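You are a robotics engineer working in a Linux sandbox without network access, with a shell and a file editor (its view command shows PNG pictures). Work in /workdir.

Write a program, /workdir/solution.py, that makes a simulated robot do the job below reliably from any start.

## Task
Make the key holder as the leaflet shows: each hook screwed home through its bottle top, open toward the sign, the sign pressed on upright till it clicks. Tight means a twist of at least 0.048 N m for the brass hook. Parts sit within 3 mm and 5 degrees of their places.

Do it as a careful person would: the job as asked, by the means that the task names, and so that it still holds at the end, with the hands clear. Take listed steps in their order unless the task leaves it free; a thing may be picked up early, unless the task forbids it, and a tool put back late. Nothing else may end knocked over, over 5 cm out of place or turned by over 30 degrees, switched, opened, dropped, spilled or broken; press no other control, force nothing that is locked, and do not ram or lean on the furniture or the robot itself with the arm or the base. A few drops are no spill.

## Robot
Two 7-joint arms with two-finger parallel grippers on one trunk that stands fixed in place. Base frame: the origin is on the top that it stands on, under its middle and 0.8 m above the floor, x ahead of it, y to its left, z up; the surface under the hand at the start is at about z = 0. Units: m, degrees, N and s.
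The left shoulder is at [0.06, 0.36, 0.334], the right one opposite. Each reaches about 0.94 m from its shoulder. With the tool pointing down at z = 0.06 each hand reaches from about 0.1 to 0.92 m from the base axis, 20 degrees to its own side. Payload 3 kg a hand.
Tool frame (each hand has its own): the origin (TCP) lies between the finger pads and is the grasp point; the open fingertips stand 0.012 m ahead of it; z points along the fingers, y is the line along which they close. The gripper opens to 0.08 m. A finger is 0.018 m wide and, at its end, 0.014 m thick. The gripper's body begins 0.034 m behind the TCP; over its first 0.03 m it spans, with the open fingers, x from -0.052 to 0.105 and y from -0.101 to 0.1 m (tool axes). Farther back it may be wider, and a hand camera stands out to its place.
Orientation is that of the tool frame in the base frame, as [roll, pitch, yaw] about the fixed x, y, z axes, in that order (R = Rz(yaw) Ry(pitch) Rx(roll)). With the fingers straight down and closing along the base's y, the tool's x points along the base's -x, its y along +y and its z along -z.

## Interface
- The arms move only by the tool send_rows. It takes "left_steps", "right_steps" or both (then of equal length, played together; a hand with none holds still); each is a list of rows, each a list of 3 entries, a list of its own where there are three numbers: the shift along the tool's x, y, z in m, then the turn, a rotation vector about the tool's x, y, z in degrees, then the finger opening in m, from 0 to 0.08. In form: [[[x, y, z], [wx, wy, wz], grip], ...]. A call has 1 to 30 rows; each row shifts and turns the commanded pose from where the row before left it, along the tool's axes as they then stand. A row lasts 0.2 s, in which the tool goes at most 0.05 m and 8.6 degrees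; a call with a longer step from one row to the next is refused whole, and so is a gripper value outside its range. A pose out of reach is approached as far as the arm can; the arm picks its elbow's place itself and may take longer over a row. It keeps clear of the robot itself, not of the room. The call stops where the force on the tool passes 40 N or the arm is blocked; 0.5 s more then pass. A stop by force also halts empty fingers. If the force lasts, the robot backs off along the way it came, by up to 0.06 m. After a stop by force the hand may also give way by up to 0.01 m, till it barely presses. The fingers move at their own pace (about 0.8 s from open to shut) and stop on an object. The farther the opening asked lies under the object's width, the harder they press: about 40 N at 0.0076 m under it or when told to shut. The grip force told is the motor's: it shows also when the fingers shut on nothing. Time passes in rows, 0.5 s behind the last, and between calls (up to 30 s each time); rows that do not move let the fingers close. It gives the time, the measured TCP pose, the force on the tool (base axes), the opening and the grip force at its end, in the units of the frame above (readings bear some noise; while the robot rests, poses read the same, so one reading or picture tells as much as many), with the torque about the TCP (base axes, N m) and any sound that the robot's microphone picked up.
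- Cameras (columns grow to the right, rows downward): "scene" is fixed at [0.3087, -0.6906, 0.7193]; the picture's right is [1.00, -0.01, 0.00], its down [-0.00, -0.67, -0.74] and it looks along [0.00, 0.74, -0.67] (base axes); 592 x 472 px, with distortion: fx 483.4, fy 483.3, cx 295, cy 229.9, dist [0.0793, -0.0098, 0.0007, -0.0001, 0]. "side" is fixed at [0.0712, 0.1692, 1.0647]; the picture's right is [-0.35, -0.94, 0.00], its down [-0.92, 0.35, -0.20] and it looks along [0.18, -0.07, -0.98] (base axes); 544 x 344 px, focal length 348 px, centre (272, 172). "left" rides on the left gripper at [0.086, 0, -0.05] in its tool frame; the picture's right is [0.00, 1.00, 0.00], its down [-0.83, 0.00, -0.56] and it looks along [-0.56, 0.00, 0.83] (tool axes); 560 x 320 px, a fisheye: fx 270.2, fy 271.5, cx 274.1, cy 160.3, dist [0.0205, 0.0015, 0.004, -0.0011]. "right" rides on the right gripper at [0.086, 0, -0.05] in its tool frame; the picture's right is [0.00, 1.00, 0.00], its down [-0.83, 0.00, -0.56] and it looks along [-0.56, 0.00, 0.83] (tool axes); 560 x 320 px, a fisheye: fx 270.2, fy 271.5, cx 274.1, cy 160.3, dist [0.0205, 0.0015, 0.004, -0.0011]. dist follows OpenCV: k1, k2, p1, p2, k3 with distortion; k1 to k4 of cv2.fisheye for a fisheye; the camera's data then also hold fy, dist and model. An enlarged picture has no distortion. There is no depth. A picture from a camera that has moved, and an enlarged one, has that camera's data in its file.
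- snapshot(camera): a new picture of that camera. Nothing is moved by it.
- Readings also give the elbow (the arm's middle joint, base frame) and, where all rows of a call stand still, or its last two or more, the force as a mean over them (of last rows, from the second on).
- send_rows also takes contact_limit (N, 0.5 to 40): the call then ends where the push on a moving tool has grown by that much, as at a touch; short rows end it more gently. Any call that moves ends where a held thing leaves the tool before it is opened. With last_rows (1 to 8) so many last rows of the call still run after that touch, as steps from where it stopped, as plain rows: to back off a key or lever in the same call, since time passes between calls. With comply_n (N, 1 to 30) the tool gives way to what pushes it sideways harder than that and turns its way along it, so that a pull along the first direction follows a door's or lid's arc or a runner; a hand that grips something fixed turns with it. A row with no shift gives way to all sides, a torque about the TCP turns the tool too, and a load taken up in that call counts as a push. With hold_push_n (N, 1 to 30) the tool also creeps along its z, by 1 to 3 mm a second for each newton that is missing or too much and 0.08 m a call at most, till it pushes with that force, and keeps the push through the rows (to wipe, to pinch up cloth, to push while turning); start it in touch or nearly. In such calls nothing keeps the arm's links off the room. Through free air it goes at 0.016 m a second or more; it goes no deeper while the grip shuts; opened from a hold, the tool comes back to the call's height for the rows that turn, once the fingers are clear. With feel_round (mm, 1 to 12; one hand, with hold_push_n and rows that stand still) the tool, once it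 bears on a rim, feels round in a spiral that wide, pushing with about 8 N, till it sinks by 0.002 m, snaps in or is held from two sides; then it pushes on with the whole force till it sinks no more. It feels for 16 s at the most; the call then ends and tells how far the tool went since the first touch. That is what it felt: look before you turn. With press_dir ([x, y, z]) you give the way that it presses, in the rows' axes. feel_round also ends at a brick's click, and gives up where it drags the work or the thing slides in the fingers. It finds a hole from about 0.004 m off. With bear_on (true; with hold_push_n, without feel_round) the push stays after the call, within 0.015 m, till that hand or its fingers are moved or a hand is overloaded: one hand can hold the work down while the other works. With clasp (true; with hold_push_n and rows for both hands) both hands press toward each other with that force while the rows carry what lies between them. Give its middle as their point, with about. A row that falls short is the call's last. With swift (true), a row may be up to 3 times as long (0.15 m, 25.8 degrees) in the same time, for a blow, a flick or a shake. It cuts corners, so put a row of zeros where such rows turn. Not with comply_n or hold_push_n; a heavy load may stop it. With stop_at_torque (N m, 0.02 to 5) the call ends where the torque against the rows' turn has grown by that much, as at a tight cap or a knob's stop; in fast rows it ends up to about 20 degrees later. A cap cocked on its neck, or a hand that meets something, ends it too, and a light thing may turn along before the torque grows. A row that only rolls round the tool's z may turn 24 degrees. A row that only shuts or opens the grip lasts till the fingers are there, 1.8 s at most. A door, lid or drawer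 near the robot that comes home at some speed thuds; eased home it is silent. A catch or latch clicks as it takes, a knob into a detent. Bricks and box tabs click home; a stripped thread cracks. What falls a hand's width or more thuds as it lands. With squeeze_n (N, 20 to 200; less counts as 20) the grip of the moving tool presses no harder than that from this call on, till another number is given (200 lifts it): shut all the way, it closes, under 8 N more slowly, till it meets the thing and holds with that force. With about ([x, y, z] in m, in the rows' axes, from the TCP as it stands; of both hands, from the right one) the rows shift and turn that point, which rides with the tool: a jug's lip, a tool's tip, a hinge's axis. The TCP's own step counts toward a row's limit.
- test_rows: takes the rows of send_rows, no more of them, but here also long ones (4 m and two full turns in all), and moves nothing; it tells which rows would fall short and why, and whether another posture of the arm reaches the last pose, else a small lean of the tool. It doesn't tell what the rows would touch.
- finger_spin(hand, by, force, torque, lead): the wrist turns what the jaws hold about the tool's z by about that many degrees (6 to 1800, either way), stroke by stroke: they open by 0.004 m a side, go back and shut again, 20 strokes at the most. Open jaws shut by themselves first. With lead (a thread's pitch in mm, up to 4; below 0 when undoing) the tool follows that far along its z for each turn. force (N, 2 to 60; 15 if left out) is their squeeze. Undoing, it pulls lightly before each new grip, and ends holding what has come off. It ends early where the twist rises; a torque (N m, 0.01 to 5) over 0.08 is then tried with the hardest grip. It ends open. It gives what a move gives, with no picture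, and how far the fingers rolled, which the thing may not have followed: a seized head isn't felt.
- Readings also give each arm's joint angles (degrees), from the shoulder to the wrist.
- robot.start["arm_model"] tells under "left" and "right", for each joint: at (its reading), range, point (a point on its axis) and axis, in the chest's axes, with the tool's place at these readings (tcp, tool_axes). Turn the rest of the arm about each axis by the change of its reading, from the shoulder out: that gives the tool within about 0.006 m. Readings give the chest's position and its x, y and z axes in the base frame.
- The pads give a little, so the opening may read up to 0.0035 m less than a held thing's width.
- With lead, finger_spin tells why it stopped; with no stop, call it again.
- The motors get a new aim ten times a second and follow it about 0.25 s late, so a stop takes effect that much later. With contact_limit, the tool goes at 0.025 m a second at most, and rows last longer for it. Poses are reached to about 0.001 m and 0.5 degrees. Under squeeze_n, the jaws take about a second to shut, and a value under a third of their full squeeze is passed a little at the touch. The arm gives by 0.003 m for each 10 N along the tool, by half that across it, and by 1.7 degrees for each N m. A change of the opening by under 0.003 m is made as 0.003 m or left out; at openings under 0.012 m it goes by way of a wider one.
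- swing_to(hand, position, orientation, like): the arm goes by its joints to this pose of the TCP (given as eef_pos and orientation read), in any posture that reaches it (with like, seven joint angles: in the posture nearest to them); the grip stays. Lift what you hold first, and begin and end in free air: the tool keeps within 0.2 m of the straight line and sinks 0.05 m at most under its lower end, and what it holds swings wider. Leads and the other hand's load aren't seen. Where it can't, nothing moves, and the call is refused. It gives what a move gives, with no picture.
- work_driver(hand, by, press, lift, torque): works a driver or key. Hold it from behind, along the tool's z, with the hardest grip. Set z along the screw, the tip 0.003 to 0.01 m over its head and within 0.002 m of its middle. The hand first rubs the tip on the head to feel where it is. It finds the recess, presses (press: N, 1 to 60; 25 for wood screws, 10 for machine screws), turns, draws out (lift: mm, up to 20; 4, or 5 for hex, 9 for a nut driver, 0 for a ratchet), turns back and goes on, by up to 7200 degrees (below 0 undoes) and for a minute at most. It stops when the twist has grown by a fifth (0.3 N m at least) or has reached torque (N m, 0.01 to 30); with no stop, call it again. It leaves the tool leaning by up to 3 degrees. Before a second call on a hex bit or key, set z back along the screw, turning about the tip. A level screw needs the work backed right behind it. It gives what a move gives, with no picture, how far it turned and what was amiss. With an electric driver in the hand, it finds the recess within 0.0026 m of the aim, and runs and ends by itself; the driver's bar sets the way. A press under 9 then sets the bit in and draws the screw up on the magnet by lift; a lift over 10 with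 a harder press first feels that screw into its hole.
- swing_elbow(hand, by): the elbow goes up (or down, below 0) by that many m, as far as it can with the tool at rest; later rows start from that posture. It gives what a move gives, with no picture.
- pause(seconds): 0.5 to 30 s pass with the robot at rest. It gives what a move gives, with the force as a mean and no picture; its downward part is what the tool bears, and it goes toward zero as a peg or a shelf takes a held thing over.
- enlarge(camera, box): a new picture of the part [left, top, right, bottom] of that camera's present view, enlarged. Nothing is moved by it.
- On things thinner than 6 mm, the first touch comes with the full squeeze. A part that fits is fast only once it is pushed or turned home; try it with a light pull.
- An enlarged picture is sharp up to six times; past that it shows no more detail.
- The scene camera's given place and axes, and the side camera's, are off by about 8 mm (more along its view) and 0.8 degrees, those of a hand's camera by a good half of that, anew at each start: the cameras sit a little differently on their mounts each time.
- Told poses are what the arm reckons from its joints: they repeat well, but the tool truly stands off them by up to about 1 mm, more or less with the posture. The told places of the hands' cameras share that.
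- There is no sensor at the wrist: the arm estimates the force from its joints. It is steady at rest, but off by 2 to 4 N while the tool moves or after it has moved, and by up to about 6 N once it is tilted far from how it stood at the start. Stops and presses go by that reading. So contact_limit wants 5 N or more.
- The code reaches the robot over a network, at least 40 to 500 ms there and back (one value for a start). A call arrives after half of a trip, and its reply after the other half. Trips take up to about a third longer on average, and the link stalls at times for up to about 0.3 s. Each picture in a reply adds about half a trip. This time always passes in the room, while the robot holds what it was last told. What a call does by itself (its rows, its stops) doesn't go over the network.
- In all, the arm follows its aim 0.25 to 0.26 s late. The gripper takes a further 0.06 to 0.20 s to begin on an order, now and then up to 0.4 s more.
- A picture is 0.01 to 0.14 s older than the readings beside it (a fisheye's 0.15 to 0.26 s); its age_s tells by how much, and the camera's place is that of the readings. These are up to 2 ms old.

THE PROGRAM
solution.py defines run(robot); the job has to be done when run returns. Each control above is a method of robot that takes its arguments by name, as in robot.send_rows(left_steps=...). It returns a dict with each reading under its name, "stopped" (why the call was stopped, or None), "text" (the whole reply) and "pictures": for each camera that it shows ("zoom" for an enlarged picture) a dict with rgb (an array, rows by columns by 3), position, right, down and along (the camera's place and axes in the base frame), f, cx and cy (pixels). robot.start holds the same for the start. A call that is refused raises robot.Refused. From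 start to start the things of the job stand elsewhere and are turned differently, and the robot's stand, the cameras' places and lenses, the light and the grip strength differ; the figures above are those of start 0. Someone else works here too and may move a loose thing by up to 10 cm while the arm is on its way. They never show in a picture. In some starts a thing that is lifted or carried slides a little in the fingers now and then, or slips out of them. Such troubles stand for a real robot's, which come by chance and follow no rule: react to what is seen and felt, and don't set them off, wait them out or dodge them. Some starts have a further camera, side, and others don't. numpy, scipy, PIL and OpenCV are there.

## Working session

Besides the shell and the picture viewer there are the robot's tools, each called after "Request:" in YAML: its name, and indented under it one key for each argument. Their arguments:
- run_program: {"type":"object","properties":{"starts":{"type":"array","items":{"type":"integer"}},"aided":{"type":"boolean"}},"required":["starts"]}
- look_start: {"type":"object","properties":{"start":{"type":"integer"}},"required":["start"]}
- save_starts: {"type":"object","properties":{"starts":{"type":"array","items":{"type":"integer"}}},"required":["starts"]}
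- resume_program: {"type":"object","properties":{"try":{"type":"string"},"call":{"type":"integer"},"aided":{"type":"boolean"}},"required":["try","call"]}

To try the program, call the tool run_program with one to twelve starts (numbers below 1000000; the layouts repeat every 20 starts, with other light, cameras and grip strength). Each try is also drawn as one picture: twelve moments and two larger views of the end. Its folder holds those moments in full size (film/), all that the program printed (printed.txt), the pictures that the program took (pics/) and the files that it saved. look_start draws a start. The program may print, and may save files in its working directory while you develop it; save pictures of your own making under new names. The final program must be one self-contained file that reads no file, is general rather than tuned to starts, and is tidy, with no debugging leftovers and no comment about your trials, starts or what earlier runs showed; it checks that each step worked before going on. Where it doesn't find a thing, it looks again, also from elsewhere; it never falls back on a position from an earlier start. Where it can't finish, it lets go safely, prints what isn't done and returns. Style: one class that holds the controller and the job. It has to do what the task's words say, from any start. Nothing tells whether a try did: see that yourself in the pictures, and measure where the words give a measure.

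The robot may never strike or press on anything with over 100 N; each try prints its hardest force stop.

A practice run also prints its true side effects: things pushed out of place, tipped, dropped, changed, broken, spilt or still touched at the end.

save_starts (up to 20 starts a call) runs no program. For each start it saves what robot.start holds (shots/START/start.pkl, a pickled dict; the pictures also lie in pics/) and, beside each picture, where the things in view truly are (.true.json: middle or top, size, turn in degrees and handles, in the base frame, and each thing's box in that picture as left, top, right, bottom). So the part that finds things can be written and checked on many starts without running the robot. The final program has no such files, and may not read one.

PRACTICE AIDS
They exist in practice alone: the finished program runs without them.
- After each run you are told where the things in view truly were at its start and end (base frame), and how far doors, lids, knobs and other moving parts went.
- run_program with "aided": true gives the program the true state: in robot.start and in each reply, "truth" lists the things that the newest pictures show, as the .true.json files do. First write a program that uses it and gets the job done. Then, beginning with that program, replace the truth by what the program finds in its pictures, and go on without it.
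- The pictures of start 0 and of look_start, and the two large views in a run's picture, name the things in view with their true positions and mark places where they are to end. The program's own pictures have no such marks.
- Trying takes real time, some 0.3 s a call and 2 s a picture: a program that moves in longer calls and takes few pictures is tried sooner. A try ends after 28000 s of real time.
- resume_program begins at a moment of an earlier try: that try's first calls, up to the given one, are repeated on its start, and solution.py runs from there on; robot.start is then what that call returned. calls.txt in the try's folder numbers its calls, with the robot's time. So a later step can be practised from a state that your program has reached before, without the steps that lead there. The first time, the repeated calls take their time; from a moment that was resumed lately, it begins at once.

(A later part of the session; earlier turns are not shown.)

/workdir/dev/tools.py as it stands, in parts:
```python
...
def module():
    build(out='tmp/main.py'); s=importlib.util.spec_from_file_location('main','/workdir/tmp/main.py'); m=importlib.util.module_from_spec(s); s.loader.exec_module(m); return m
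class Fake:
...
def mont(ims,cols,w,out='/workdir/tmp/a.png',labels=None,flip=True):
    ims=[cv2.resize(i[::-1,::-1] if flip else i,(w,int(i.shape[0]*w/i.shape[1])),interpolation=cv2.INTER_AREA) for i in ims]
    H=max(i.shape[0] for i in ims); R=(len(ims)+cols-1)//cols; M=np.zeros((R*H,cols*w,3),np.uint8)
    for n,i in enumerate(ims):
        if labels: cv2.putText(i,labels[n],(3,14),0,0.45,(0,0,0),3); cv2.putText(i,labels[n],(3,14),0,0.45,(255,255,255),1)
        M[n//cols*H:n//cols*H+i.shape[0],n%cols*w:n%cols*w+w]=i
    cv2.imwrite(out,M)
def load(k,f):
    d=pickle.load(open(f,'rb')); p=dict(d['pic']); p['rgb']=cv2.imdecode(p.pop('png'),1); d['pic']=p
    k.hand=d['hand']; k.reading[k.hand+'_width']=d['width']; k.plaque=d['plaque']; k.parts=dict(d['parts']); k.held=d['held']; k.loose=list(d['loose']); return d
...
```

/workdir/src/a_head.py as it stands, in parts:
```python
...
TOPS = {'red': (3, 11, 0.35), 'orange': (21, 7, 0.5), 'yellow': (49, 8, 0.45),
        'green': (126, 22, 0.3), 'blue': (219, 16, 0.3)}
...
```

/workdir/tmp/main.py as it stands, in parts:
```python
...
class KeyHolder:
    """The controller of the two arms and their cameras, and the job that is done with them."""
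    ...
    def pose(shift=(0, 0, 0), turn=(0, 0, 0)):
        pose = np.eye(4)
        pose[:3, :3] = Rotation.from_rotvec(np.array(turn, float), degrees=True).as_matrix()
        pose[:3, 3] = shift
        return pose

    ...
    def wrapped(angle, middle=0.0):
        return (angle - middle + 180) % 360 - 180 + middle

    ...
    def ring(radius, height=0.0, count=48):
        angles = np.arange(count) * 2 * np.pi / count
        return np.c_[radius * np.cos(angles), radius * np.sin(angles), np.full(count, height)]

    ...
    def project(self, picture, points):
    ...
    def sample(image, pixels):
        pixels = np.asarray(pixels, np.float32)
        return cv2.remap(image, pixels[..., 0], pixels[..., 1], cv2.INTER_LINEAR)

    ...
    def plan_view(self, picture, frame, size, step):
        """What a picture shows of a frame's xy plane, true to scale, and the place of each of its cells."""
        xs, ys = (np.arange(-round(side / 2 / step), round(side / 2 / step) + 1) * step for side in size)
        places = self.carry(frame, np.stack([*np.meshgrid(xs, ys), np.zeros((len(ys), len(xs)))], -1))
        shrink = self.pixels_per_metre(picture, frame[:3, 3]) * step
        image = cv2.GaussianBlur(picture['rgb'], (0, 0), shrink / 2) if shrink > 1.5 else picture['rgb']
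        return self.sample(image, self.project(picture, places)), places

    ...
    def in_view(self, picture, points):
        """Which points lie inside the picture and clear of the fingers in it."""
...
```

```bash
cd /workdir && cat src/f_hook.py src/g_run.py dev/wrap.py dev/tools.py dev/ed.py
```

```text
    # ---- The hooks ----

    def rack_place(self, colour):
        """The frame of a hook in the rack: at the top of its loop, with x the way that it is open."""
        return self.plaque @ self.pose((RACK_X, (2 - list(TOPS).index(colour)) * SEAT_PITCH, HOOK_RACKED))

    def hook_place(self, colour):
        """The frame of a hook that stands in its pilot hole, not yet turned."""
        return self.raised(self.seat(colour), HOOK_SET - SEAT_FLOOR)

    def hook_grip(self, hook, turn):
        """The tool's pose with the fingers either side of the top of a hook's loop."""
        return hook @ self.downward((0, 0, -0.002), turn)

    def turning_hands(self, colour):
        """For each hand that can turn a hook in a top: the cost, the hand and the turn at which its strokes begin."""
        place = self.hook_place(colour)
        ways = []
        for hand in SIDE:
            for turn in (0, 180):
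                stroke = [self.hook_grip(place, turn - angle) for angle in range(-PAST_HOME, 200, 23)]
                ways.append((max(self.strain(hand, tool) for tool in stroke), hand, turn))
        return ways

    def measure_hook(self, name):
        """Looks at an upright hook under the hand. Tells whether it is there, and then notes its pose."""
        guess = self.parts[name]
        picture = self.photo(self.carry(guess, self.filled((-0.03, 0.03, -0.02, 0.02, -0.085, 0.005), 1)))
        shifts = np.arange(-4, 4.1, 0.8)
        pose = self.fit_hook(picture, guess, self.combinations(shifts, shifts, 0, 0, 0, range(-12, 13, 3)),
                             (3, 3, 0.7, 1, 1, 10), sunk=True)
        if pose is not None:
            self.parts[name] = pose
        return pose is not None

    def take_hook(self, colour):
        """Lifts a hook out of the rack with a hand that can also turn it. Returns the turn of that hand's grip."""
        name = colour + ' hook'
        grips = [(cost, hand, self.hook_grip(self.parts[name], turn), turn)
                 for cost, hand, turn in self.turning_hands(colour)]
        way = self.first_in_reach([(cost + self.strain(hand, grip), hand, [self.raised(grip, 0.035), grip], turn)
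                                   for cost, hand, grip, turn in grips])
        if way is None:
            raise RuntimeError(f'no hand can get at the {name}')
        self.travel(way[2][0], 0.04)
        if not self.measure_hook(name):
            raise RuntimeError(f"the {name} doesn't show in the rack")
        hook = self.parts[name]
        grip = self.hook_grip(self.pose(hook[:3, 3], self.heading_of(hook) * UP), way[3])
        self.opening[self.hand] = 0.02
        self.settle_at(self.raised(grip, 0.018))
        if self.feel_to(grip, 0.004, enough=0.0015) > 0.003:
            self.move(self.raised(grip, 0.035), 0.02)
            raise RuntimeError(f'the fingers met something at the {name}')
        self.grip_hook(name, 40)
        self.held = (name, self.between(self.measured(self.hand), hook), self.width())
        self.move(self.raised(grip, 0.04), 0.005)
        return way[3]

    def grip_hook(self, name, squeeze):
        self.set_opening(0.0, squeeze_n=squeeze)
        if not 0.002 < self.width() < 0.006:
            self.set_opening(0.04)
            self.move(self.raised(self.aim[self.hand], 0.035), 0.02)
            raise RuntimeError(f'the fingers missed the {name}')

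    def measure_held_hook(self, also):
        """Finds how the hook lies in the fingers, in a picture that also shows some other points. Returns that."""
        name, in_hand, width = self.held
        guess = self.aim[self.hand] @ in_hand
        around = self.filled((-0.03, 0.03, -0.01, 0.01, -0.105, 0.0), 1)
        picture = self.photo(np.vstack([self.carry(guess, around), also]))
        moves = self.combinations(0, 0, range(-9, 4, 3), np.arange(-1.5, 1.6, 0.5), np.arange(-18, 18.1, 0.6), 0)
        hook = self.fit_hook(picture, picture['tool'] @ in_hand, moves, (2, 0.7, 2, 1.5, 6, 1.5))
        if hook is None:
            raise RuntimeError(f"the {name} doesn't show in the fingers")
        self.held = (name, self.between(picture['tool'], hook), width)
        return picture

    def stand_hook(self, place):
        """Lowers the held hook, upright, into the hole under a place. Tells whether it went in."""
        goal = place @ np.linalg.inv(self.held[1])
        self.move(self.raised(goal, 0.032), 0.02)
        self.settle_at(self.raised(goal, 0.024))
        if self.feel_to(self.raised(goal, -0.004), 0.002, enough=0.006) < 0.008:
            return True
        self.move(self.raised(goal, 0.032), 0.005, rest=1)
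        return False

    def start_hook(self, colour):
        """Sets the held hook through its top into the pilot hole, open toward the sign, and starts its thread."""
        name, place = self.held[0], self.hook_place(colour)
        aside = self.plaque @ (0, -0.033 * np.sign(self.between(self.plaque, place)[1, 3] or 1), 0.032, 0)
        for _ in range(4):
            self.travel(self.pose(aside[:3]) @ place @ np.linalg.inv(self.held[1]))
            picture = self.measure_held_hook(self.carry(self.seat(colour), self.ring(0.022, TOP_HEIGHT, 8)))
            top = self.fit_top(picture, colour, self.seat(colour), 0.006, 0, (3, 3, 0.3, 1, 1, 0.01), sunk=True)
            if top is None:
                raise RuntimeError(f"the {colour} top doesn't show in its seat")
            place[:2, 3] = self.carry(top, TOP_HEIGHT * UP)[:2]
            if self.stand_hook(place):
                break
        else:
            raise RuntimeError(f"the {name} doesn't go into its hole")
        tool = self.aim[self.hand]
        self.follow([place @ self.pose(turn=-angle * UP) @ self.between(place, tool)
                     for angle in np.linspace(0, 180 + PAST_HOME, 24)[1:]] + [])
        self.held = None
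        self.parts[name] = place

    def screw_home(self, colour, turn):
        """Turns a started hook by half turns till it stops. Tells whether it stopped."""
        name = colour + ' hook'
        end = self.hook_grip(self.raised(self.parts[name], -PITCH / 2), turn - 180 - PAST_HOME)
        self.set_opening(0.06)
        self.settle_at(end)
        for _ in range(HALF_TURNS + 2):
            self.opening[self.hand] = 0.06
            still = [[0, 0, 0], [0, 0, 0], 0.06]
            self.send([still] + [[[0, 0, 0], [0, 0, -22.5], 0.06]] * 8 + [still] * 2)
            self.grip_hook(name, 20)
            loose = self.width()
            stopped = self.send([[[0, 0, PITCH / 16], [0, 0, 22.5], 0.0]] * 8, stop_at_torque=0.25)
            if stopped or self.width() > loose + 0.5 * MM:
                return True
        return False

    def fix_hook(self, colour):
        """One go at screwing a hook home through a top. Tells whether it is tight and seen to face the sign."""
        name = colour + ' hook'
        turn = self.take_hook(colour)
        self.start_hook(colour)
        tight = self.screw_home(colour, turn)
        self.set_opening(0.04)
        self.parts[name] = self.raised(self.parts[name], -PITCH * HALF_TURNS / 2)
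        self.move(self.raised(self.hook_grip(self.parts[name], turn - 180), 0.035), 0.02, rest=2)
        return tight and self.measure_hook(name) and abs(self.heading_of(self.between(self.plaque, self.parts[name]))) < 4

    # ---- The job ----

    @staticmethod
    def note(trouble):
        print(f'Trying again: {trouble}')

    def recover(self):
        """After a step went wrong: puts down what the hand still holds."""
        if self.held:
            self.put_down()

    def attempt(self, step, *arguments, goes=8):
        """Repeats a step until it tells that it worked."""
        for _ in range(goes):
            try:
                self.recover()
                if step(*arguments):
                    return True
            except Exception as trouble:
                self.note(trouble)
        return False

    def work(self):
        """Does the leaflet's steps in their order. Returns what is left undone."""
        self.survey()
        for name in list(self.loose):
            if not (self.attempt(self.seat_top, name) if name in TOPS else self.attempt(self.mount_sign)):
                return [f'the {self.title(name)} is not in place, and the steps after it are not done']
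            self.loose.remove(name)
        return [f'the hook on the {colour} top is not screwed home' for colour in TOPS
                if not self.attempt(self.fix_hook, colour, goes=1)]

    def run(self):
        try:
            undone = self.work()
        except (RuntimeError, self.robot.Refused) as trouble:
            undone = [f'nothing is done: {trouble}']
        self.attempt(lambda: self.park() is None, goes=2)
        print('Not done: ' + '; '.join(undone) if undone else 'The key holder is made.')


def run(robot):
    KeyHolder(robot).run()
# ---------------- dev wrapper (not part of the final file) ----------------
import pickle, time, traceback
_Base = KeyHolder
np.set_printoptions(suppress=True)
class Dev(_Base):
    n = 0
    truth = {}
    def log(s, *a): print('[%.0f]' % s.reading['clock'], *a, flush=True)
    def keep(s, kind, picture, **kw):
        Dev.n += 1
        pic = {k: v for k, v in picture.items() if k != 'rgb'}
        pic['png'] = cv2.imencode('.png', picture['rgb'])[1]
        pickle.dump(dict(kind=kind, pic=pic, hand=s.hand, width=s.width(), plaque=s.plaque, parts=dict(s.parts), held=s.held,
                         loose=list(s.loose), err=s.mount_error[s.hand], truth=s.reading.get('truth'), **kw), open('d%03d_%s.pkl' % (Dev.n, kind), 'wb'))
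        return Dev.n
    def true(s, name, near=None):
        key = {'sign': 'white sign'}.get(name, 'drilled %s top' % name if name in TOPS else 'hook' if 'hook' in name else name)
        c = [t for t in s.reading.get('truth') or [] if key in t['name'] and 'centre' in t]
        if near is not None: c.sort(key=lambda t: np.linalg.norm(np.array(t['centre'][:2]) - near[:2]))
        return c[0] if c else None
    def cmp(s, name, pose):
        if pose is None: return 'NONE truth %s' % ((s.true(name) or {}).get('centre'),)
        c = s.carry(pose, (0, 0, 0.006 if name in TOPS else 0.007)); t = s.true(name)
        out = '%s tilt %.1f' % (np.round(c * 1e3, 1), s.tilt_of(pose)) + (' yaw %.1f' % s.heading_of(pose) if name == 'sign' else '')
        if t: out += ' err %s ttilt %s' % (np.round((c - t['centre']) * 1e3, 1), t['tilt']) + (' tyaw %s' % t['yaw'] if name == 'sign' else '')
        return out
    def photo(s, points=None):
        a = s.measured(s.hand); p = super().photo(points); d = np.linalg.norm((p['tool'] - a)[:3, 3])
        if d > 0.0005: s.log('  drift at photo %.1f mm' % (d * 1e3))
        return p
    def fit(s, *a, **k):
        r = super().fit(*a, **k); s.share = r[1]; return r
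    def fit_top(s, picture, colour, *a, **k):
        s.share = -1; r = super().fit_top(picture, colour, *a, **k); n = s.keep('top', picture, colour=colour, args=a, kw=k, res=r)
        s.log(' #%d top' % n, colour, 'held' if s.held else '', s.cmp(colour, r), 'share %.2f' % s.share,
              ('slid %s' % np.round(s.between(a[0], r)[:3, 3] * 1e3, 1)) if s.held and r is not None else ''); return r
    def fit_seat(s, picture, colour):
        r = super().fit_seat(picture, colour); s.keep('seat', picture, colour=colour, res=r)
        s.log('  seat', None if r is None else np.round((r - s.seat(colour))[:3, 3] * 1e3, 1), 'share %.2f' % s.share); return r
    def fit_sign(s, picture, *a):
        s.share = -1; r = super().fit_sign(picture, *a); n = s.keep('sign', picture, args=a, res=r)
        s.log(' #%d sign' % n, 'held' if s.held else '', s.cmp('sign', r), 'share %.2f' % s.share); return r
    def fit_pegs(s, picture):
        r = super().fit_pegs(picture); n = s.keep('pegs', picture, res=r)
        s.log(' #%d pegs' % n, None if r is None else (np.round((r - s.sign_place())[:3, 3] * 1e3, 1), round(s.heading_of(r), 2))); return r
    def notice(s, picture):
        b = dict(s.parts); s.keep('wide', picture); r = super().notice(picture)
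        ch = [n for n in s.parts if n not in b or s.parts[n] is not b[n]]
        for n in ch: s.log('  noticed', n, s.cmp(n, s.parts[n]))
        return r
    def calibrate(s, o):
        super().calibrate(o); e = s.mount_error[s.hand]; t = s.true('plaque')
        s.log('cal', s.hand, np.round(e[:3, 3] * 1e3, 1), np.round(s.turn_of(e), 2), 'plaque', np.round(s.plaque[:3, 3] * 1e3, 1), round(s.heading_of(s.plaque), 2))
    def first_in_reach(s, options):
        s.refused = []; r = super().first_in_reach(options)
        if s.refused or r is None: s.log('  refused %d of %d' % (len(s.refused), len(options)), s.refused[:2], 'FAILED' if r is None else '')
        return r
    def reaches(s, poses):
        ok = super().reaches(poses)
        if not ok: s.refused.append('%s %s t%.0f %s' % (s.hand[0], np.round(poses[-1][:3, 3], 3), s.tilt_of(poses[-1]), np.round(s.wrist(s.hand, poses[-1]), 2)))
        return ok
    def send(s, rows, **o):
        goal = s.aim[s.hand]
        for a, b, _ in rows: goal = goal @ s.pose(a, b)
        try: return super().send(rows, **o)
        finally:
            r = s.reading; m = s.measured(s.hand); h = s.hand
            ex = [l for l in r['text'].split('\n') if not l.startswith(('left_', 'right_', 'chest', 'clock', 'left joints', 'right joints'))]
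            if VERBOSE or r['stopped'] or 'out of reach' in r['text'] or 'heard' in r['text'] or 'contact_limit' in o or 'stop_at_torque' in o:
                s.log('   ', h[0], len(rows), o or '', 'at', np.round(m[:3, 3] * 1e3, 1), 'off', np.round((m - goal)[:3, 3] * 1e3, 1), 'F', r[h + '_wrist_force'], 'w', r[h + '_width'], 'Tz', r[h + '_torque'][2], 'hd %.1f' % s.heading_of(m), ' '.join(ex)[:200])
            s.reading.pop('heard', None)
    def attempt(s, step, *a, **k):
        s.log('==', step.__name__, *a); r = super().attempt(step, *a, **k); s.log('== ->', r); return r
    def put_down(s): s.log(' put down'); return super().put_down()
    def slide_free(s, n): s.log(' slide free', n); return super().slide_free(n)
    def search(s, n): s.log(' search', n); return super().search(n)
    def pick_up(s, n, *a):
        super().pick_up(n, *a)
        s.log(' picked', n, s.hand, 'tilt %.0f lean %.0f' % (s.tilt_of(s.aim[s.hand]), s.tilt_of(s.held[1])), 'heading %.0f' % s.heading_of(s.aim[s.hand]), 'w', s.width())
    def note(s, t):
        s.log('TROUBLE', repr(t))
        if not isinstance(t, RuntimeError): print(traceback.format_exc())
    def fit_hook(s, picture, guess, moves, slack, sunk=False):
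        s.share = -1; r = super().fit_hook(picture, guess, moves, slack, sunk); n = s.keep('hook', picture, args=(guess, moves, slack, sunk), res=r)
        t = s.true('x hook', guess[:3, 3]); d = None if r is None else s.between(guess, r)
        s.log(' #%d hook' % n, 'held' if s.held else '', None if r is None else (np.round(d[:3, 3] * 1e3, 1), np.round(s.turn_of(d), 1), 'tip', np.round(s.carry(r, HOOK_TIP) * 1e3, 1), 'yaw %.1f' % s.heading_of(r)), 'share %.2f' % s.share, t and (t['centre'], t['yaw'], t['tilt'])); return r
    def fix_hook(s, c):
        return super().fix_hook(c) if c in HOOKS else True

def run(robot):
    k = Dev(robot)
    if 'SCRIPT' in globals(): return SCRIPT(k)
    k.run()
"""offline helpers: build, fake robot, drawing"""
import sys,glob,pickle,json,importlib.util,numpy as np,cv2,os
def build(dev=None,out='solution.py'):
    t=''.join(open(f).read() for f in sorted(glob.glob('/workdir/src/[a-z]_*.py')))
    if dev is not None: t+='\n\n'+dev+'\n'+open('/workdir/dev/wrap.py').read()
    open('/workdir/'+out,'w').write(t)
def module():
    build(out='tmp/main.py'); s=importlib.util.spec_from_file_location('main','/workdir/tmp/main.py'); m=importlib.util.module_from_spec(s); s.loader.exec_module(m); return m
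class Fake:
    class Refused(Exception): pass
    def __init__(s,n=0): s.start=pickle.load(open(f'/workdir/shots/{n}/start.pkl','rb'))
    def test_rows(s,**k): return {'text':'every row is in reach'}
def draw(k,pic,pose,segs,im=None,col=(255,0,255),up=1):
    if im is None: im=cv2.resize(pic['rgb'][:,:,::-1],None,fx=up,fy=up,interpolation=cv2.INTER_CUBIC)
    for a,b in segs:
        P=k.project(pic,k.carry(pose,np.linspace(a,b,max(2,int(np.linalg.norm(b-a)/0.002)))[:-1]))
        for p in (P+0.5)*up-0.5: cv2.circle(im,tuple(int(v) for v in np.round(p*16)),16,col,-1,cv2.LINE_AA,4)
    return im
def mont(ims,cols,w,out='/workdir/tmp/a.png',labels=None,flip=True):
    ims=[cv2.resize(i[::-1,::-1] if flip else i,(w,int(i.shape[0]*w/i.shape[1])),interpolation=cv2.INTER_AREA) for i in ims]
    H=max(i.shape[0] for i in ims); R=(len(ims)+cols-1)//cols; M=np.zeros((R*H,cols*w,3),np.uint8)
    for n,i in enumerate(ims):
        if labels: cv2.putText(i,labels[n],(3,14),0,0.45,(0,0,0),3); cv2.putText(i,labels[n],(3,14),0,0.45,(255,255,255),1)
        M[n//cols*H:n//cols*H+i.shape[0],n%cols*w:n%cols*w+w]=i
    cv2.imwrite(out,M)
def load(k,f):
    d=pickle.load(open(f,'rb')); p=dict(d['pic']); p['rgb']=cv2.imdecode(p.pop('png'),1); d['pic']=p
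    k.hand=d['hand']; k.reading[k.hand+'_width']=d['width']; k.plaque=d['plaque']; k.parts=dict(d['parts']); k.held=d['held']; k.loose=list(d['loose']); return d
def show(files,cols=4,w=420):
    m=module(); k=m.KeyHolder(Fake()); ims=[];lab=[]
    for f in files:
        d=load(k,f); p=d['pic']; r=d.get('res'); im=p['rgb'][:,:,::-1].copy()
        if r is not None:
            if d['kind']=='top': im=draw(k,p,r,k.top_outline(p,r,d['args'][4] if len(d['args'])>4 else False))
            if d['kind']=='sign': im=draw(k,p,r,k.sign_outline())
            if d['kind']=='hook': im=draw(k,p,r,k.hook_outline(p,r))
            if d['kind']=='seat': im=draw(k,p,r,np.vstack([k.closed(k.ring(0.016,0.004)),k.closed(k.ring(0.0019,0,16))]))
        ims.append(im); lab.append(f.split('/')[-2][4:]+' '+f.split('/')[-1][:-4])
    mont(ims,cols,w,labels=lab)
if __name__=='__main__': build(sys.argv[1] if len(sys.argv)>1 else None)
def sub(f,a,b):
    f='/workdir/src/'+f if '/' not in f else f
    s=open(f).read(); assert s.count(a)>=1,(f,a); open(f,'w').write(s.replace(a,b))
def part(f,a,b,new):
    """replace from marker a up to (not including) marker b"""
    f='/workdir/src/'+f if '/' not in f else f
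    s=open(f).read(); i=s.index(a); j=s.index(b,i+1) if b else len(s); open(f,'w').write(s[:i]+new+s[j:])
```

```bash
cd /workdir && ls runs | tail -8; cut -c1-200 runs/020_start6/printed.txt | grep -v "^\[[0-9]*\]     " | head -150
```

```text
018_start1
018_start2
018_start3
019_start0
020_start12
020_start16
020_start4
020_start6
[27]   noticed red [342.7 306.7  14.5] tilt 0.0 err [-0.3  1.7 -0.5] ttilt 0
[27]   noticed orange [432.9 304.4  14.5] tilt 0.0 err [-1.1 -3.6 -0.5] ttilt 0
[27]   noticed yellow [258.4 283.   14.5] tilt 0.0 err [ 0.4 -4.  -0.5] ttilt 0
[27]   noticed green [195.3  12.5  14.5] tilt 0.0 err [-3.7 -0.5 -0.5] ttilt 0
[27]   noticed blue [208.1 235.   14.5] tilt 0.0 err [ 0.1  0.  -0.5] ttilt 0
[27]   noticed sign [ 263.3 -306.3   15.5] tilt 0.0 yaw 125.8 err [-1.7  0.7 -0.5] ttilt 0 tyaw -56.0
[27] cal left [ -3.5  -3.5 -10.3] [-0.3  -0.06 -0.16] plaque [294.5 -39.6  -0.5] -0.2
[51] cal right [-0.8  3.1  7.4] [-0.06  0.31 -0.15] plaque [295.2 -39.6   0.2] 0.69
[51] == seat_top red
[58]  #4 top red  [342.5 305.   14.9] tilt 0.4 err [-0.5  0.  -0.1] ttilt 0 share 0.94 
[71]  picked red right tilt 0 lean 1 heading -0 w 0.0291
[74]  #5 top red held [271.5 109.2  66.7] tilt 1.2 err [-0.5  0.2  0.7] ttilt 1 share 1.00 slid [-0.2 -0.4  0.1]
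[74]   seat [ 0.3  0.2 -1.2] share 0.72
[83]  #8 top red  [272.7 110.9  30.1] tilt 0.8 err [-0.3 -0.1  1.1] ttilt 0 share 0.84 
[83] == -> True
[83] == seat_top orange
[90]  #10 top orange  [433.5 307.9  15.6] tilt 0.5 err [-0.5 -0.1  0.6] ttilt 0 share 0.92 
[102]  picked orange right tilt 0 lean 0 heading 0 w 0.0288
[106]  #11 top orange held [271.8  34.7  65.4] tilt 0.7 err [-1.2 -0.3  0.4] ttilt 0 share 1.00 slid [-0.1  0.4 -0.4]
[106]   seat [-0.4  0.3 -1.3] share 0.70
[115]  #14 top orange  [273.6  35.8  30.2] tilt 0.9 err [ 0.6 -0.2  1.2] ttilt 0 share 0.89 
[115] == -> True
[115] == seat_top yellow
[122]  #16 top yellow  [257.7 287.   15.2] tilt 0.4 err [-0.3  0.   0.2] ttilt 0 share 0.96 
[134]  picked yellow right tilt 0 lean 0 heading 15 w 0.0291
[138]  #17 top yellow held [271.7 -40.6  68.5] tilt 1.0 err [-0.3  0.4  0.5] ttilt 0 share 1.00 slid [-0.4 -0.8 -0.1]
[138]   seat [-1.5  0.3 -1.5] share 0.72
[147]  #20 top yellow  [273.1 -39.   30.4] tilt 0.9 err [0.1 0.  1.4] ttilt 0 share 0.91 
[147] == -> True
[147] == seat_top green
[152]  #22 top green  [198.3  13.1  15.3] tilt 0.5 err [-0.7  0.1  0.3] ttilt 0 share 0.96 
[165]  picked green right tilt 0 lean 1 heading 15 w 0.0285
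[167]  #23 top green held [ 273.5 -115.    67.8] tilt 0.4 err [-0.5  0.   0.8] ttilt 0 share 1.00 slid [ 0.2 -0.5  0.2]
[167]   seat [-2.3  0.5 -1.1] share 0.70
[177]  #26 top green  [ 272.9 -114.    30.5] tilt 0.4 err [-0.1  0.   1.5] ttilt 0 share 0.80 
[177] == -> True
[177] == seat_top blue
[184]  #28 top blue  [207.6 235.1  15.1] tilt 0.0 err [-0.4  0.1  0.1] ttilt 0 share 0.96 
[195]  picked blue right tilt 0 lean 0 heading -15 w 0.0285
[195]  put down
[222]  #30 top blue  [322.3 111.5  32.6] tilt 0.2 err [ 0.3  0.5 -0.4] ttilt 0 share 0.97 
[236]  picked blue left tilt 0 lean 0 heading 135 w 0.0291
[239]  #31 top blue held [ 276.4 -190.7   66.3] tilt 1.0 err [ 0.4  0.3 -0.7] ttilt 0 share 0.96 slid [ 0.6 -0.1 -0.6]
[239]   seat [-1.9  1.3  0.4] share 0.93
[248]  #34 top blue  [ 272.4 -188.    29.1] tilt 0.4 err [0.4 1.  0.1] ttilt 0 share 0.86 
[248]   refused 0 of 0 [] FAILED
[248]   refused 1 of 84 ['l [ 0.272 -0.231  0.103] t34 [  0.66 161.12]'] 
[254]  #36 top blue  [ 272.  -188.    31.4] tilt 1.8 err [0.  1.  2.4] ttilt 0 share 0.97 
[261]  #38 top blue  [ 272.1 -187.8   29.2] tilt 0.5 err [0.1 1.2 0.2] ttilt 0 share 0.89 
[273]  picked blue left tilt 0 lean 1 heading 120 w 0.0291
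[275]  #39 top blue held [ 275.8 -191.    66.5] tilt 1.5 err [ 0.8 -0.  -0.5] ttilt 1 share 1.00 slid [ 1.  -1.  -0.9]
[275]   seat [-2.6  2.   0. ] share 0.86
[284]  #42 top blue  [ 271.8 -187.7   29. ] tilt 0.6 err [-0.2  1.3 -0. ] ttilt 0 share 0.88 
[284]   refused 0 of 0 [] FAILED
[289]  #44 top blue  [ 271.7 -187.8   31.1] tilt 0.3 err [-0.3  1.2  2.1] ttilt 0 share 0.98 
[294]  #46 top blue  [ 271.5 -187.8   29. ] tilt 0.6 err [-0.5  1.2  0. ] ttilt 0 share 0.88 
[294]   refused 0 of 0 [] FAILED
[294]  slide free blue
[323]   noticed blue [ 271.4 -187.9   33.2] tilt 0.0 err [-0.6  1.1  4.2] ttilt 0
[323]  #48 top blue  [ 270.9 -188.    30.9] tilt 1.5 err [-1.1  1.   1.9] ttilt 0 share 0.95 
[328]  #50 top blue  [ 272.  -188.4   29.5] tilt 0.6 err [-0.   0.6  0.5] ttilt 0 share 0.88 
[340]  picked blue left tilt 0 lean 0 heading 15 w 0.0288
[342]  #51 top blue held [ 275.  -190.5   66.3] tilt 0.8 err [-0.  -0.5 -0.7] ttilt 0 share 1.00 slid [-0.5 -0.7 -0.9]
[342]   seat [-2.1  1.   0.5] share 0.96
[351]  #54 top blue  [ 273.1 -188.6   29.5] tilt 0.5 err [0.1 0.4 0.5] ttilt 0 share 0.91 
[351] == -> True
[351] == mount_sign
[351]   refused 3 of 68 ['l [ 0.241 -0.276  0.027] t0 [ 0.58 19.9 ]', 'l [ 0.241 -0.276  0.029] t0 [ 0.58 19.9 ]'] 
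[358]  #56 sign  [ 265.2 -306.5   15.1] tilt 0.2 yaw -56.0 err [ 0.2  0.5 -0.9] ttilt 0 tyaw -56.0 share 0.97
[368]  picked sign left tilt 0 lean 0 heading 124 w 0.0291
[371]  #57 sign held [281.3 -40.1  84.1] tilt 0.4 yaw -89.1 err [ 0.3 -0.1 -0.9] ttilt 0 tyaw -89.0 share 0.92
[371]  #58 pegs (array([-0.2,  0.2, -0.5]), np.float64(-90.2))
[384]  #60 sign  [326.8 -38.9  34.5] tilt 0.2 yaw -90.3 err [-0.2  0.1 -0.5] ttilt 0 tyaw -90.0 share 0.97
[403] == -> True
[403] == fix_hook red
[414]  #61 hook  (array([ 1.3, -1.9, -0.2]), array([ 0.2,  0.9, -0.2]), 'tip', array([423.2, 110.4,  11.3]), 'yaw 0.5') share 0.81 ([0.425, 0.11, 0.061], -90.0, 0)
[426]  #62 hook held (array([-0. ,  0.3,  0.2]), array([-0.4, -0.6, -1.2]), 'tip', array([272.7,  76.7,  48. ]), 'yaw -0.3') share 0.74 ([0.273, 0.076, 0.097], -89.0, 1)
[426]  #63 top red held NONE truth [0.273, 0.111, 0.029] share 0.58 
[426] TROUBLE RuntimeError("the red top doesn't show in its seat")
[426] == -> False
[426] == fix_hook orange
[426]  put down
[426]   refused 0 of 0 [] FAILED
[426] TROUBLE RuntimeError('there is no room to put the red hook down')
[426] == -> False
[426] == fix_hook yellow
[426]  put down
[426]   refused 0 of 0 [] FAILED
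[426] TROUBLE RuntimeError('there is no room to put the red hook down')
[426] == -> False
[426] == fix_hook green
[426]  put down
[426]   refused 0 of 0 [] FAILED
[426] TROUBLE RuntimeError('there is no room to put the red hook down')
[426] == -> False
[426] == fix_hook blue
[426]  put down
[426]   refused 0 of 0 [] FAILED
[426] TROUBLE RuntimeError('there is no room to put the red hook down')
[426] == -> False
[426] == <lambda>
[426]  put down
[426]   refused 0 of 0 [] FAILED
[426] TROUBLE RuntimeError('there is no room to put the red hook down')
[426]  put down
[426]   refused 0 of 0 [] FAILED
[426] TROUBLE RuntimeError('there is no room to put the red hook down')
[426] == -> False
Not done: the hook on the red top is not screwed home; the hook on the orange top is not screwed home; the hook on the yellow top is not screwed home; the hook on the green top is not screwed home; th
```

```bash
cd /workdir && cat dev/sh.py; ls runs/020_start6 runs/020_start4 | tr '\n' ' '; cut -c1-200 runs/020_start4/printed.txt | grep -v "^\[[0-9]*\]     " | head -60
```

```text
import sys; sys.path.insert(0,'/workdir/dev')
from tools import *
# usage: sh.py cols width rundir nums...
a=sys.argv[1:]; F=[]
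for x in a[2:]:
    if not x.isdigit(): D=x; continue
    F+=sorted(glob.glob(f'/workdir/runs/{D}/d{int(x):03d}_*.pkl'))
show(F,int(a[0]),int(a[1]))
runs/020_start4: calls.txt d001_wide.pkl d002_wide.pkl d003_wide.pkl d004_top.pkl d005_top.pkl d006_seat.pkl d007_wide.pkl d008_top.pkl d009_wide.pkl d010_top.pkl d011_top.pkl d012_seat.pkl d013_wide.pkl d014_top.pkl d015_wide.pkl d016_wide.pkl d017_wide.pkl d018_wide.pkl d019_wide.pkl d020_wide.pkl d021_wide.pkl d022_wide.pkl d023_wide.pkl d024_wide.pkl d025_wide.pkl d026_wide.pkl d027_wide.pkl d028_wide.pkl d029_wide.pkl d030_wide.pkl d031_wide.pkl d032_wide.pkl d033_wide.pkl d034_wide.pkl d035_wide.pkl d036_wide.pkl d037_wide.pkl d038_wide.pkl d039_wide.pkl d040_wide.pkl d041_wide.pkl d042_wide.pkl d043_wide.pkl d044_wide.pkl d045_wide.pkl d046_wide.pkl d047_wide.pkl d048_wide.pkl d049_wide.pkl d050_wide.pkl d051_wide.pkl d052_wide.pkl d053_wide.pkl d054_wide.pkl d055_wide.pkl d056_wide.pkl d057_wide.pkl d058_wide.pkl d059_wide.pkl d060_wide.pkl d061_wide.pkl d062_wide.pkl film film.png pics printed.txt solution.py  runs/020_start6: calls.txt d001_wide.pkl d002_wide.pkl d003_wide.pkl d004_top.pkl d005_top.pkl d006_seat.pkl d007_wide.pkl d008_top.pkl d009_wide.pkl d010_top.pkl d011_top.pkl d012_seat.pkl d013_wide.pkl d014_top.pkl d015_wide.pkl d016_top.pkl d017_top.pkl d018_seat.pkl d019_wide.pkl d020_top.pkl d021_wide.pkl d022_top.pkl d023_top.pkl d024_seat.pkl d025_wide.pkl d026_top.pkl d027_wide.pkl d028_top.pkl d029_wide.pkl d030_top.pkl d031_top.pkl d032_seat.pkl d033_wide.pkl d034_top.pkl d035_wide.pkl d036_top.pkl d037_wide.pkl d038_top.pkl d039_top.pkl d040_seat.pkl d041_wide.pkl d042_top.pkl d043_wide.pkl d044_top.pkl d045_wide.pkl d046_top.pkl d047_wide.pkl d048_top.pkl d049_wide.pkl d050_top.pkl d051_top.pkl d052_seat.pkl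 d053_wide.pkl d054_top.pkl d055_wide.pkl d056_sign.pkl d057_sign.pkl d058_pegs.pkl d059_wide.pkl d060_sign.pkl d061_hook.pkl d062_hook.pkl d063_top.pkl film film.png pics printed.txt solution.py [27]   noticed red [184.7 205.5  13.7] tilt 0.0 err [-4.3  0.5 -1.3] ttilt 0
[27]   noticed orange [300.8 285.8  13.7] tilt 0.0 err [-2.2 -1.2 -1.3] ttilt 0
[27]   noticed green [381.2 165.6  13.7] tilt 0.0 err [-1.8 -0.4 -1.3] ttilt 0
[27]   noticed blue [192.8  59.2  13.7] tilt 0.0 err [-2.2  0.2 -1.3] ttilt 0
[27]   noticed sign [ 272.3 -291.6   14.7] tilt 0.0 yaw 162.1 err [ 0.3  0.4 -1.3] ttilt 0 tyaw -19.0
[27] cal left [ -0.8   0.7 -12.4] [ 0.33 -0.16 -0.04] plaque [294.3 -40.6  -1.3] 0.06
[50] cal right [ 2.5 -2.5  4.3] [-0.2  -0.32  0.21] plaque [294.4 -40.4  -0.9] -0.33
[50] == seat_top red
[56]  #4 top red  [188.2 203.6  13.6] tilt 0.3 err [-0.8 -1.4 -1.4] ttilt 0 share 0.95 
[68]  picked red right tilt 0 lean 1 heading 0 w 0.0289
[71]  #5 top red held [272.7 109.   66.6] tilt 0.5 err [-1.3 -1.  -1.4] ttilt 0 share 1.00 slid [-0.  -0.7  0.6]
[71]   seat [-1.6 -0.4 -1.2] share 0.70
[81]  #8 top red  [272.4 109.2  28.7] tilt 0.4 err [-0.6 -1.8 -0.3] ttilt 0 share 0.81 
[81] == -> True
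[81] == seat_top orange
[87]  #10 top orange  [302.  285.9  14.1] tilt 0.1 err [-1.  -1.1 -0.9] ttilt 0 share 0.95 
[99]  picked orange right tilt 0 lean 0 heading -15 w 0.0289
[102]  #11 top orange held [273.4  33.5  65.1] tilt 1.2 err [-1.6 -0.5 -0.9] ttilt 0 share 0.98 slid [ 0.5 -1.  -0.5]
[102]   seat [-0.5 -0.5  0.3] share 0.85
[112]  #14 top orange  [272.9  33.   28.9] tilt 0.6 err [-0.1 -1.  -0.1] ttilt 0 share 0.88 
[112] == -> True
[112] == seat_top yellow
[112]  search yellow
[146] TROUBLE RuntimeError('the yellow top is nowhere in sight')
[146]  search yellow
[177] TROUBLE RuntimeError('the yellow top is nowhere in sight')
[177]  search yellow
[208] TROUBLE RuntimeError('the yellow top is nowhere in sight')
[208]  search yellow
[239] TROUBLE RuntimeError('the yellow top is nowhere in sight')
[239]  search yellow
[270] TROUBLE RuntimeError('the yellow top is nowhere in sight')
[270]  search yellow
[301] TROUBLE RuntimeError('the yellow top is nowhere in sight')
[301]  search yellow
[332] TROUBLE RuntimeError('the yellow top is nowhere in sight')
[332]  search yellow
[363] TROUBLE RuntimeError('the yellow top is nowhere in sight')
[363] == -> False
[363] == <lambda>
[368] == -> True
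Not done: the yellow top is not in place, and the steps after it are not done
```

```bash
cd /workdir && python3 dev/sh.py 3 520 020_start4 1 2 16 020_start6 61 62 63
```

```text
(no output)
```

View /workdir/tmp/a.png

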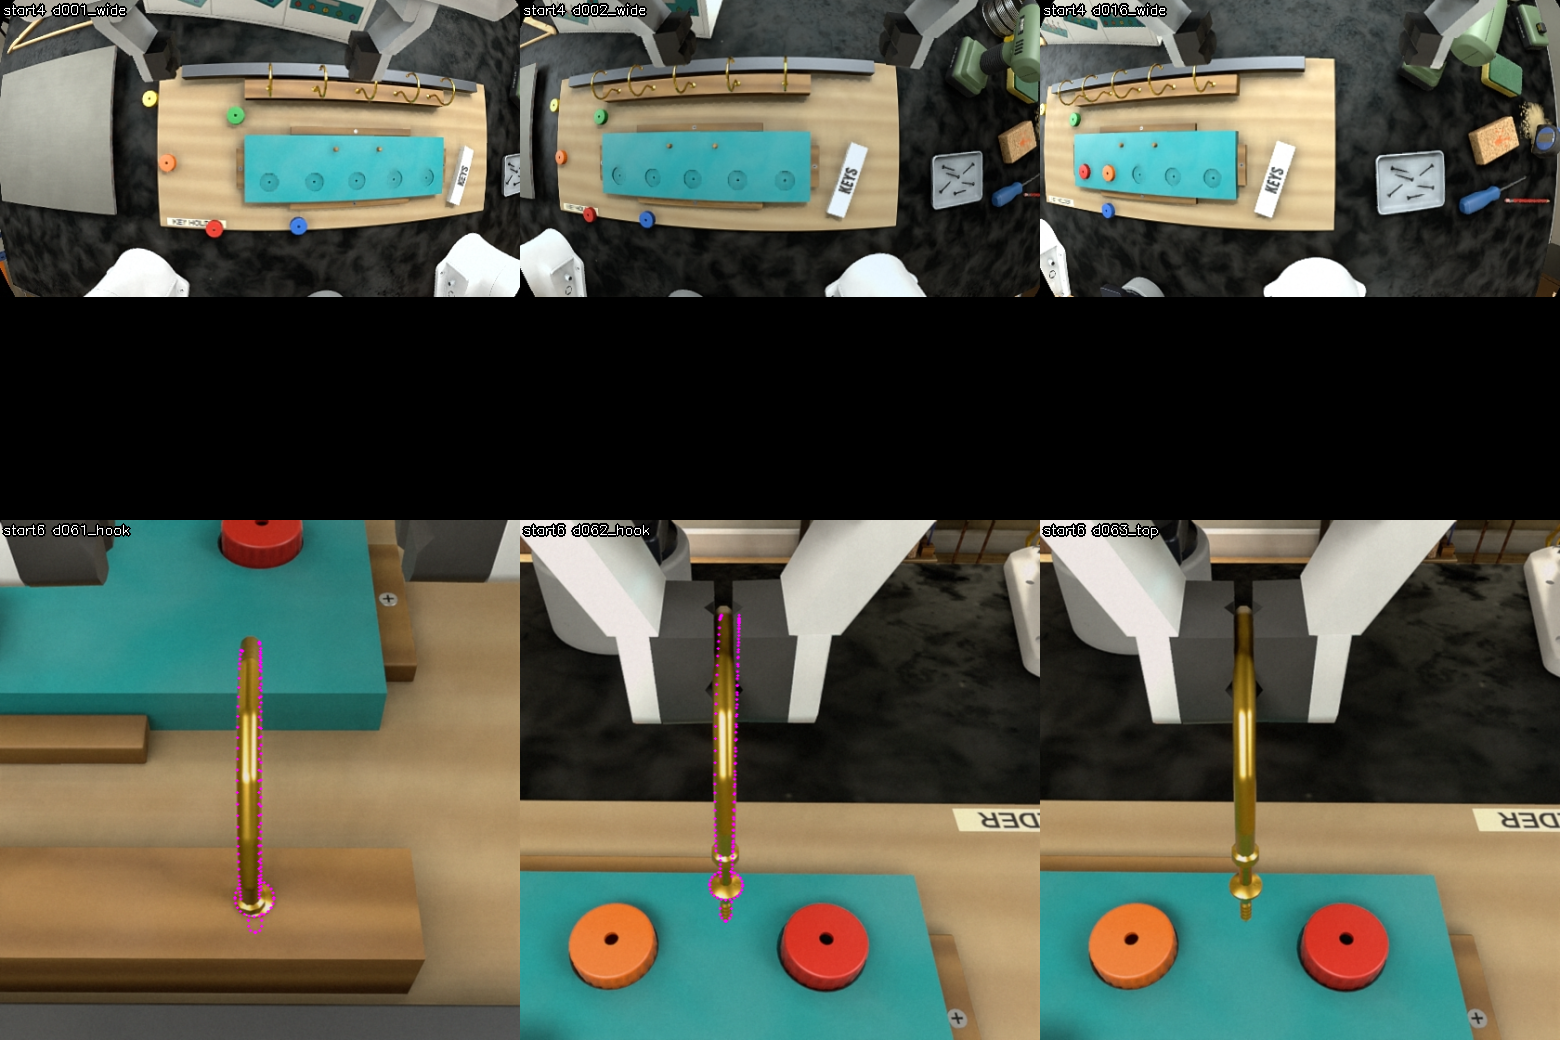

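```bash
cd /workdir && cat > tmp/t9.py <<'E'
import sys; sys.path.insert(0,'/workdir/dev')
from tools import *
m=module(); k=m.KeyHolder(Fake())
# colour statistics of all tops at truth positions in all wide pictures
import collections
S=collections.defaultdict(list)
for f in sorted(glob.glob('/workdir/runs/0*/d*_wide.pkl')):
    try: d=load(k,f)
    except Exception as e: continue
    if not d.get('truth'): continue
    p=d['pic']
    if 'eye' not in p: continue
    hsv=cv2.cvtColor(p['rgb'].astype(np.float32)/255,cv2.COLOR_RGB2HSV)
    for t in d['truth']:
        for c in m.TOPS:
            if 'drilled %s top'%c in t['name'] and 'centre' in t and t['tilt']<5:
                P=k.ring(0.009,0.006,12)+t['centre']
                if not k.in_view(p,P).all(): continue
                v=k.sample(p['rgb'],k.project(p,P)[None])[0]; v=np.median(v,0).astype(np.uint8)
                h=cv2.cvtColor(v[None,None].astype(np.float32)/255,cv2.COLOR_RGB2HSV)[0,0]
                S[c].append((*h,f.split('/')[-2],f.split('/')[-1],v))
for c,L in S.items():
    A=np.array([l[:3] for l in L]); A[:,0]=k.wrapped(A[:,0],m.TOPS[c][0])
    print(c,len(A),np.round(np.percentile(A,[0,2,10,50,90,98,100],axis=0).T,2))
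for l in sorted(S['yellow'],key=lambda l:l[1])[:40:3]: print(l)
E
python3 tmp/t9.py
```

```text
red 92 [[-7.38 -2.54  2.27  3.97  5.    5.29  7.  ]
 [ 0.29  0.4   0.49  0.7   0.78  0.85  0.87]
 [ 0.65  0.68  0.74  0.91  0.97  0.99  1.  ]]
yellow 89 [[43.35 43.42 44.17 59.61 65.86 70.91 78.46]
 [ 0.16  0.22  0.24  0.53  0.92  0.93  0.97]
 [ 0.76  0.8   0.84  0.98  1.    1.    1.  ]]
green 77 [[115.2  117.31 126.92 131.16 133.16 136.62 142.6 ]
 [  0.28   0.29   0.32   0.52   0.64   0.7    0.71]
 [  0.4    0.48   0.52   0.75   0.85   0.93   0.95]]
blue 112 [[2.0889e+02 2.1393e+02 2.1613e+02 2.1715e+02 2.3581e+02 2.3862e+02
  2.4409e+02]
 [1.6000e-01 1.7000e-01 1.9000e-01 6.8000e-01 7.3000e-01 7.8000e-01
  8.2000e-01]
 [5.1000e-01 5.4000e-01 6.1000e-01 8.2000e-01 9.6000e-01 9.8000e-01
  1.0000e+00]]
orange 85 [[17.08 19.98 20.66 23.82 25.03 26.41 27.59]
 [ 0.33  0.36  0.52  0.62  0.77  0.94  0.99]
 [ 0.78  0.82  0.89  0.96  1.    1.    1.  ]]
(np.float32(78.46157), np.float32(0.15662648), np.float32(0.9764706), '016_start0', 'd056_wide.pkl', array([237, 249, 210], dtype=uint8))
(np.float32(59.999966), np.float32(0.22745094), np.float32(1.0), '020_start4', 'd015_wide.pkl', array([255, 255, 197], dtype=uint8))
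(np.float32(62.033924), np.float32(0.2313725), np.float32(1.0), '020_start4', 'd027_wide.pkl', array([253, 255, 196], dtype=uint8))
(np.float32(61.000027), np.float32(0.23529407), np.float32(1.0), '020_start4', 'd050_wide.pkl', array([254, 255, 195], dtype=uint8))
(np.float32(63.870995), np.float32(0.24505925), np.float32(0.99215686), '020_start4', 'd045_wide.pkl', array([249, 253, 191], dtype=uint8))
(np.float32(67.384636), np.float32(0.25590548), np.float32(0.99607843), '020_start4', 'd026_wide.pkl', array([246, 254, 189], dtype=uint8))
(np.float32(59.999977), np.float32(0.30196074), np.float32(1.0), '020_start4', 'd041_wide.pkl', array([255, 255, 178], dtype=uint8))
(np.float32(60.68968), np.float32(0.34117642), np.float32(1.0), '020_start4', 'd023_wide.pkl', array([254, 255, 168], dtype=uint8))
(np.float32(64.77274), np.float32(0.345098), np.float32(1.0), '020_start4', 'd029_wide.pkl', array([248, 255, 167], dtype=uint8))
(np.float32(64.23531), np.float32(0.34979418), np.float32(0.9529412), '020_start4', 'd060_wide.pkl', array([237, 243, 158], dtype=uint8))
(np.float32(65.45457), np.float32(0.35341358), np.float32(0.9764706), '020_start4', 'd036_wide.pkl', array([241, 249, 161], dtype=uint8))
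(np.float32(67.74195), np.float32(0.36758888), np.float32(0.99215686), '020_start4', 'd035_wide.pkl', array([241, 253, 160], dtype=uint8))
(np.float32(56.53845), np.float32(0.41599992), np.float32(0.98039216), '020_start12', 'd002_wide.pkl', array([250, 244, 146], dtype=uint8))
(np.float32(60.472454), np.float32(0.49803913), np.float32(1.0), '020_start4', 'd031_wide.pkl', array([254, 255, 128], dtype=uint8))
```

```bash
cd /workdir && cat >> tmp/t9.py <<'E'
ims=[];lab=[]
for c in m.TOPS:
    L=sorted(S[c],key=lambda l:l[1]); 
    for l in L[:22:3]:
        d=load(k,f'/workdir/runs/{l[3]}/{l[4]}'); p=d['pic']
        t=[t for t in d['truth'] if 'drilled %s top'%c in t['name'] and 'centre' in t][0]
        v,_=k.plan_view(p,k.pose(np.array(t['centre'])+(0,0,0.006)),(0.1,0.1),0.0005)
        ims.append(v[:,:,::-1].copy()); lab.append('%s %s h%.0f s%.2f'%(l[3][4:].replace('start',''),l[4][1:4],l[0],l[1]))
mont(ims,8,190,labels=lab,flip=False)
E
python3 tmp/t9.py >/dev/null
```

```text
(no output)
```

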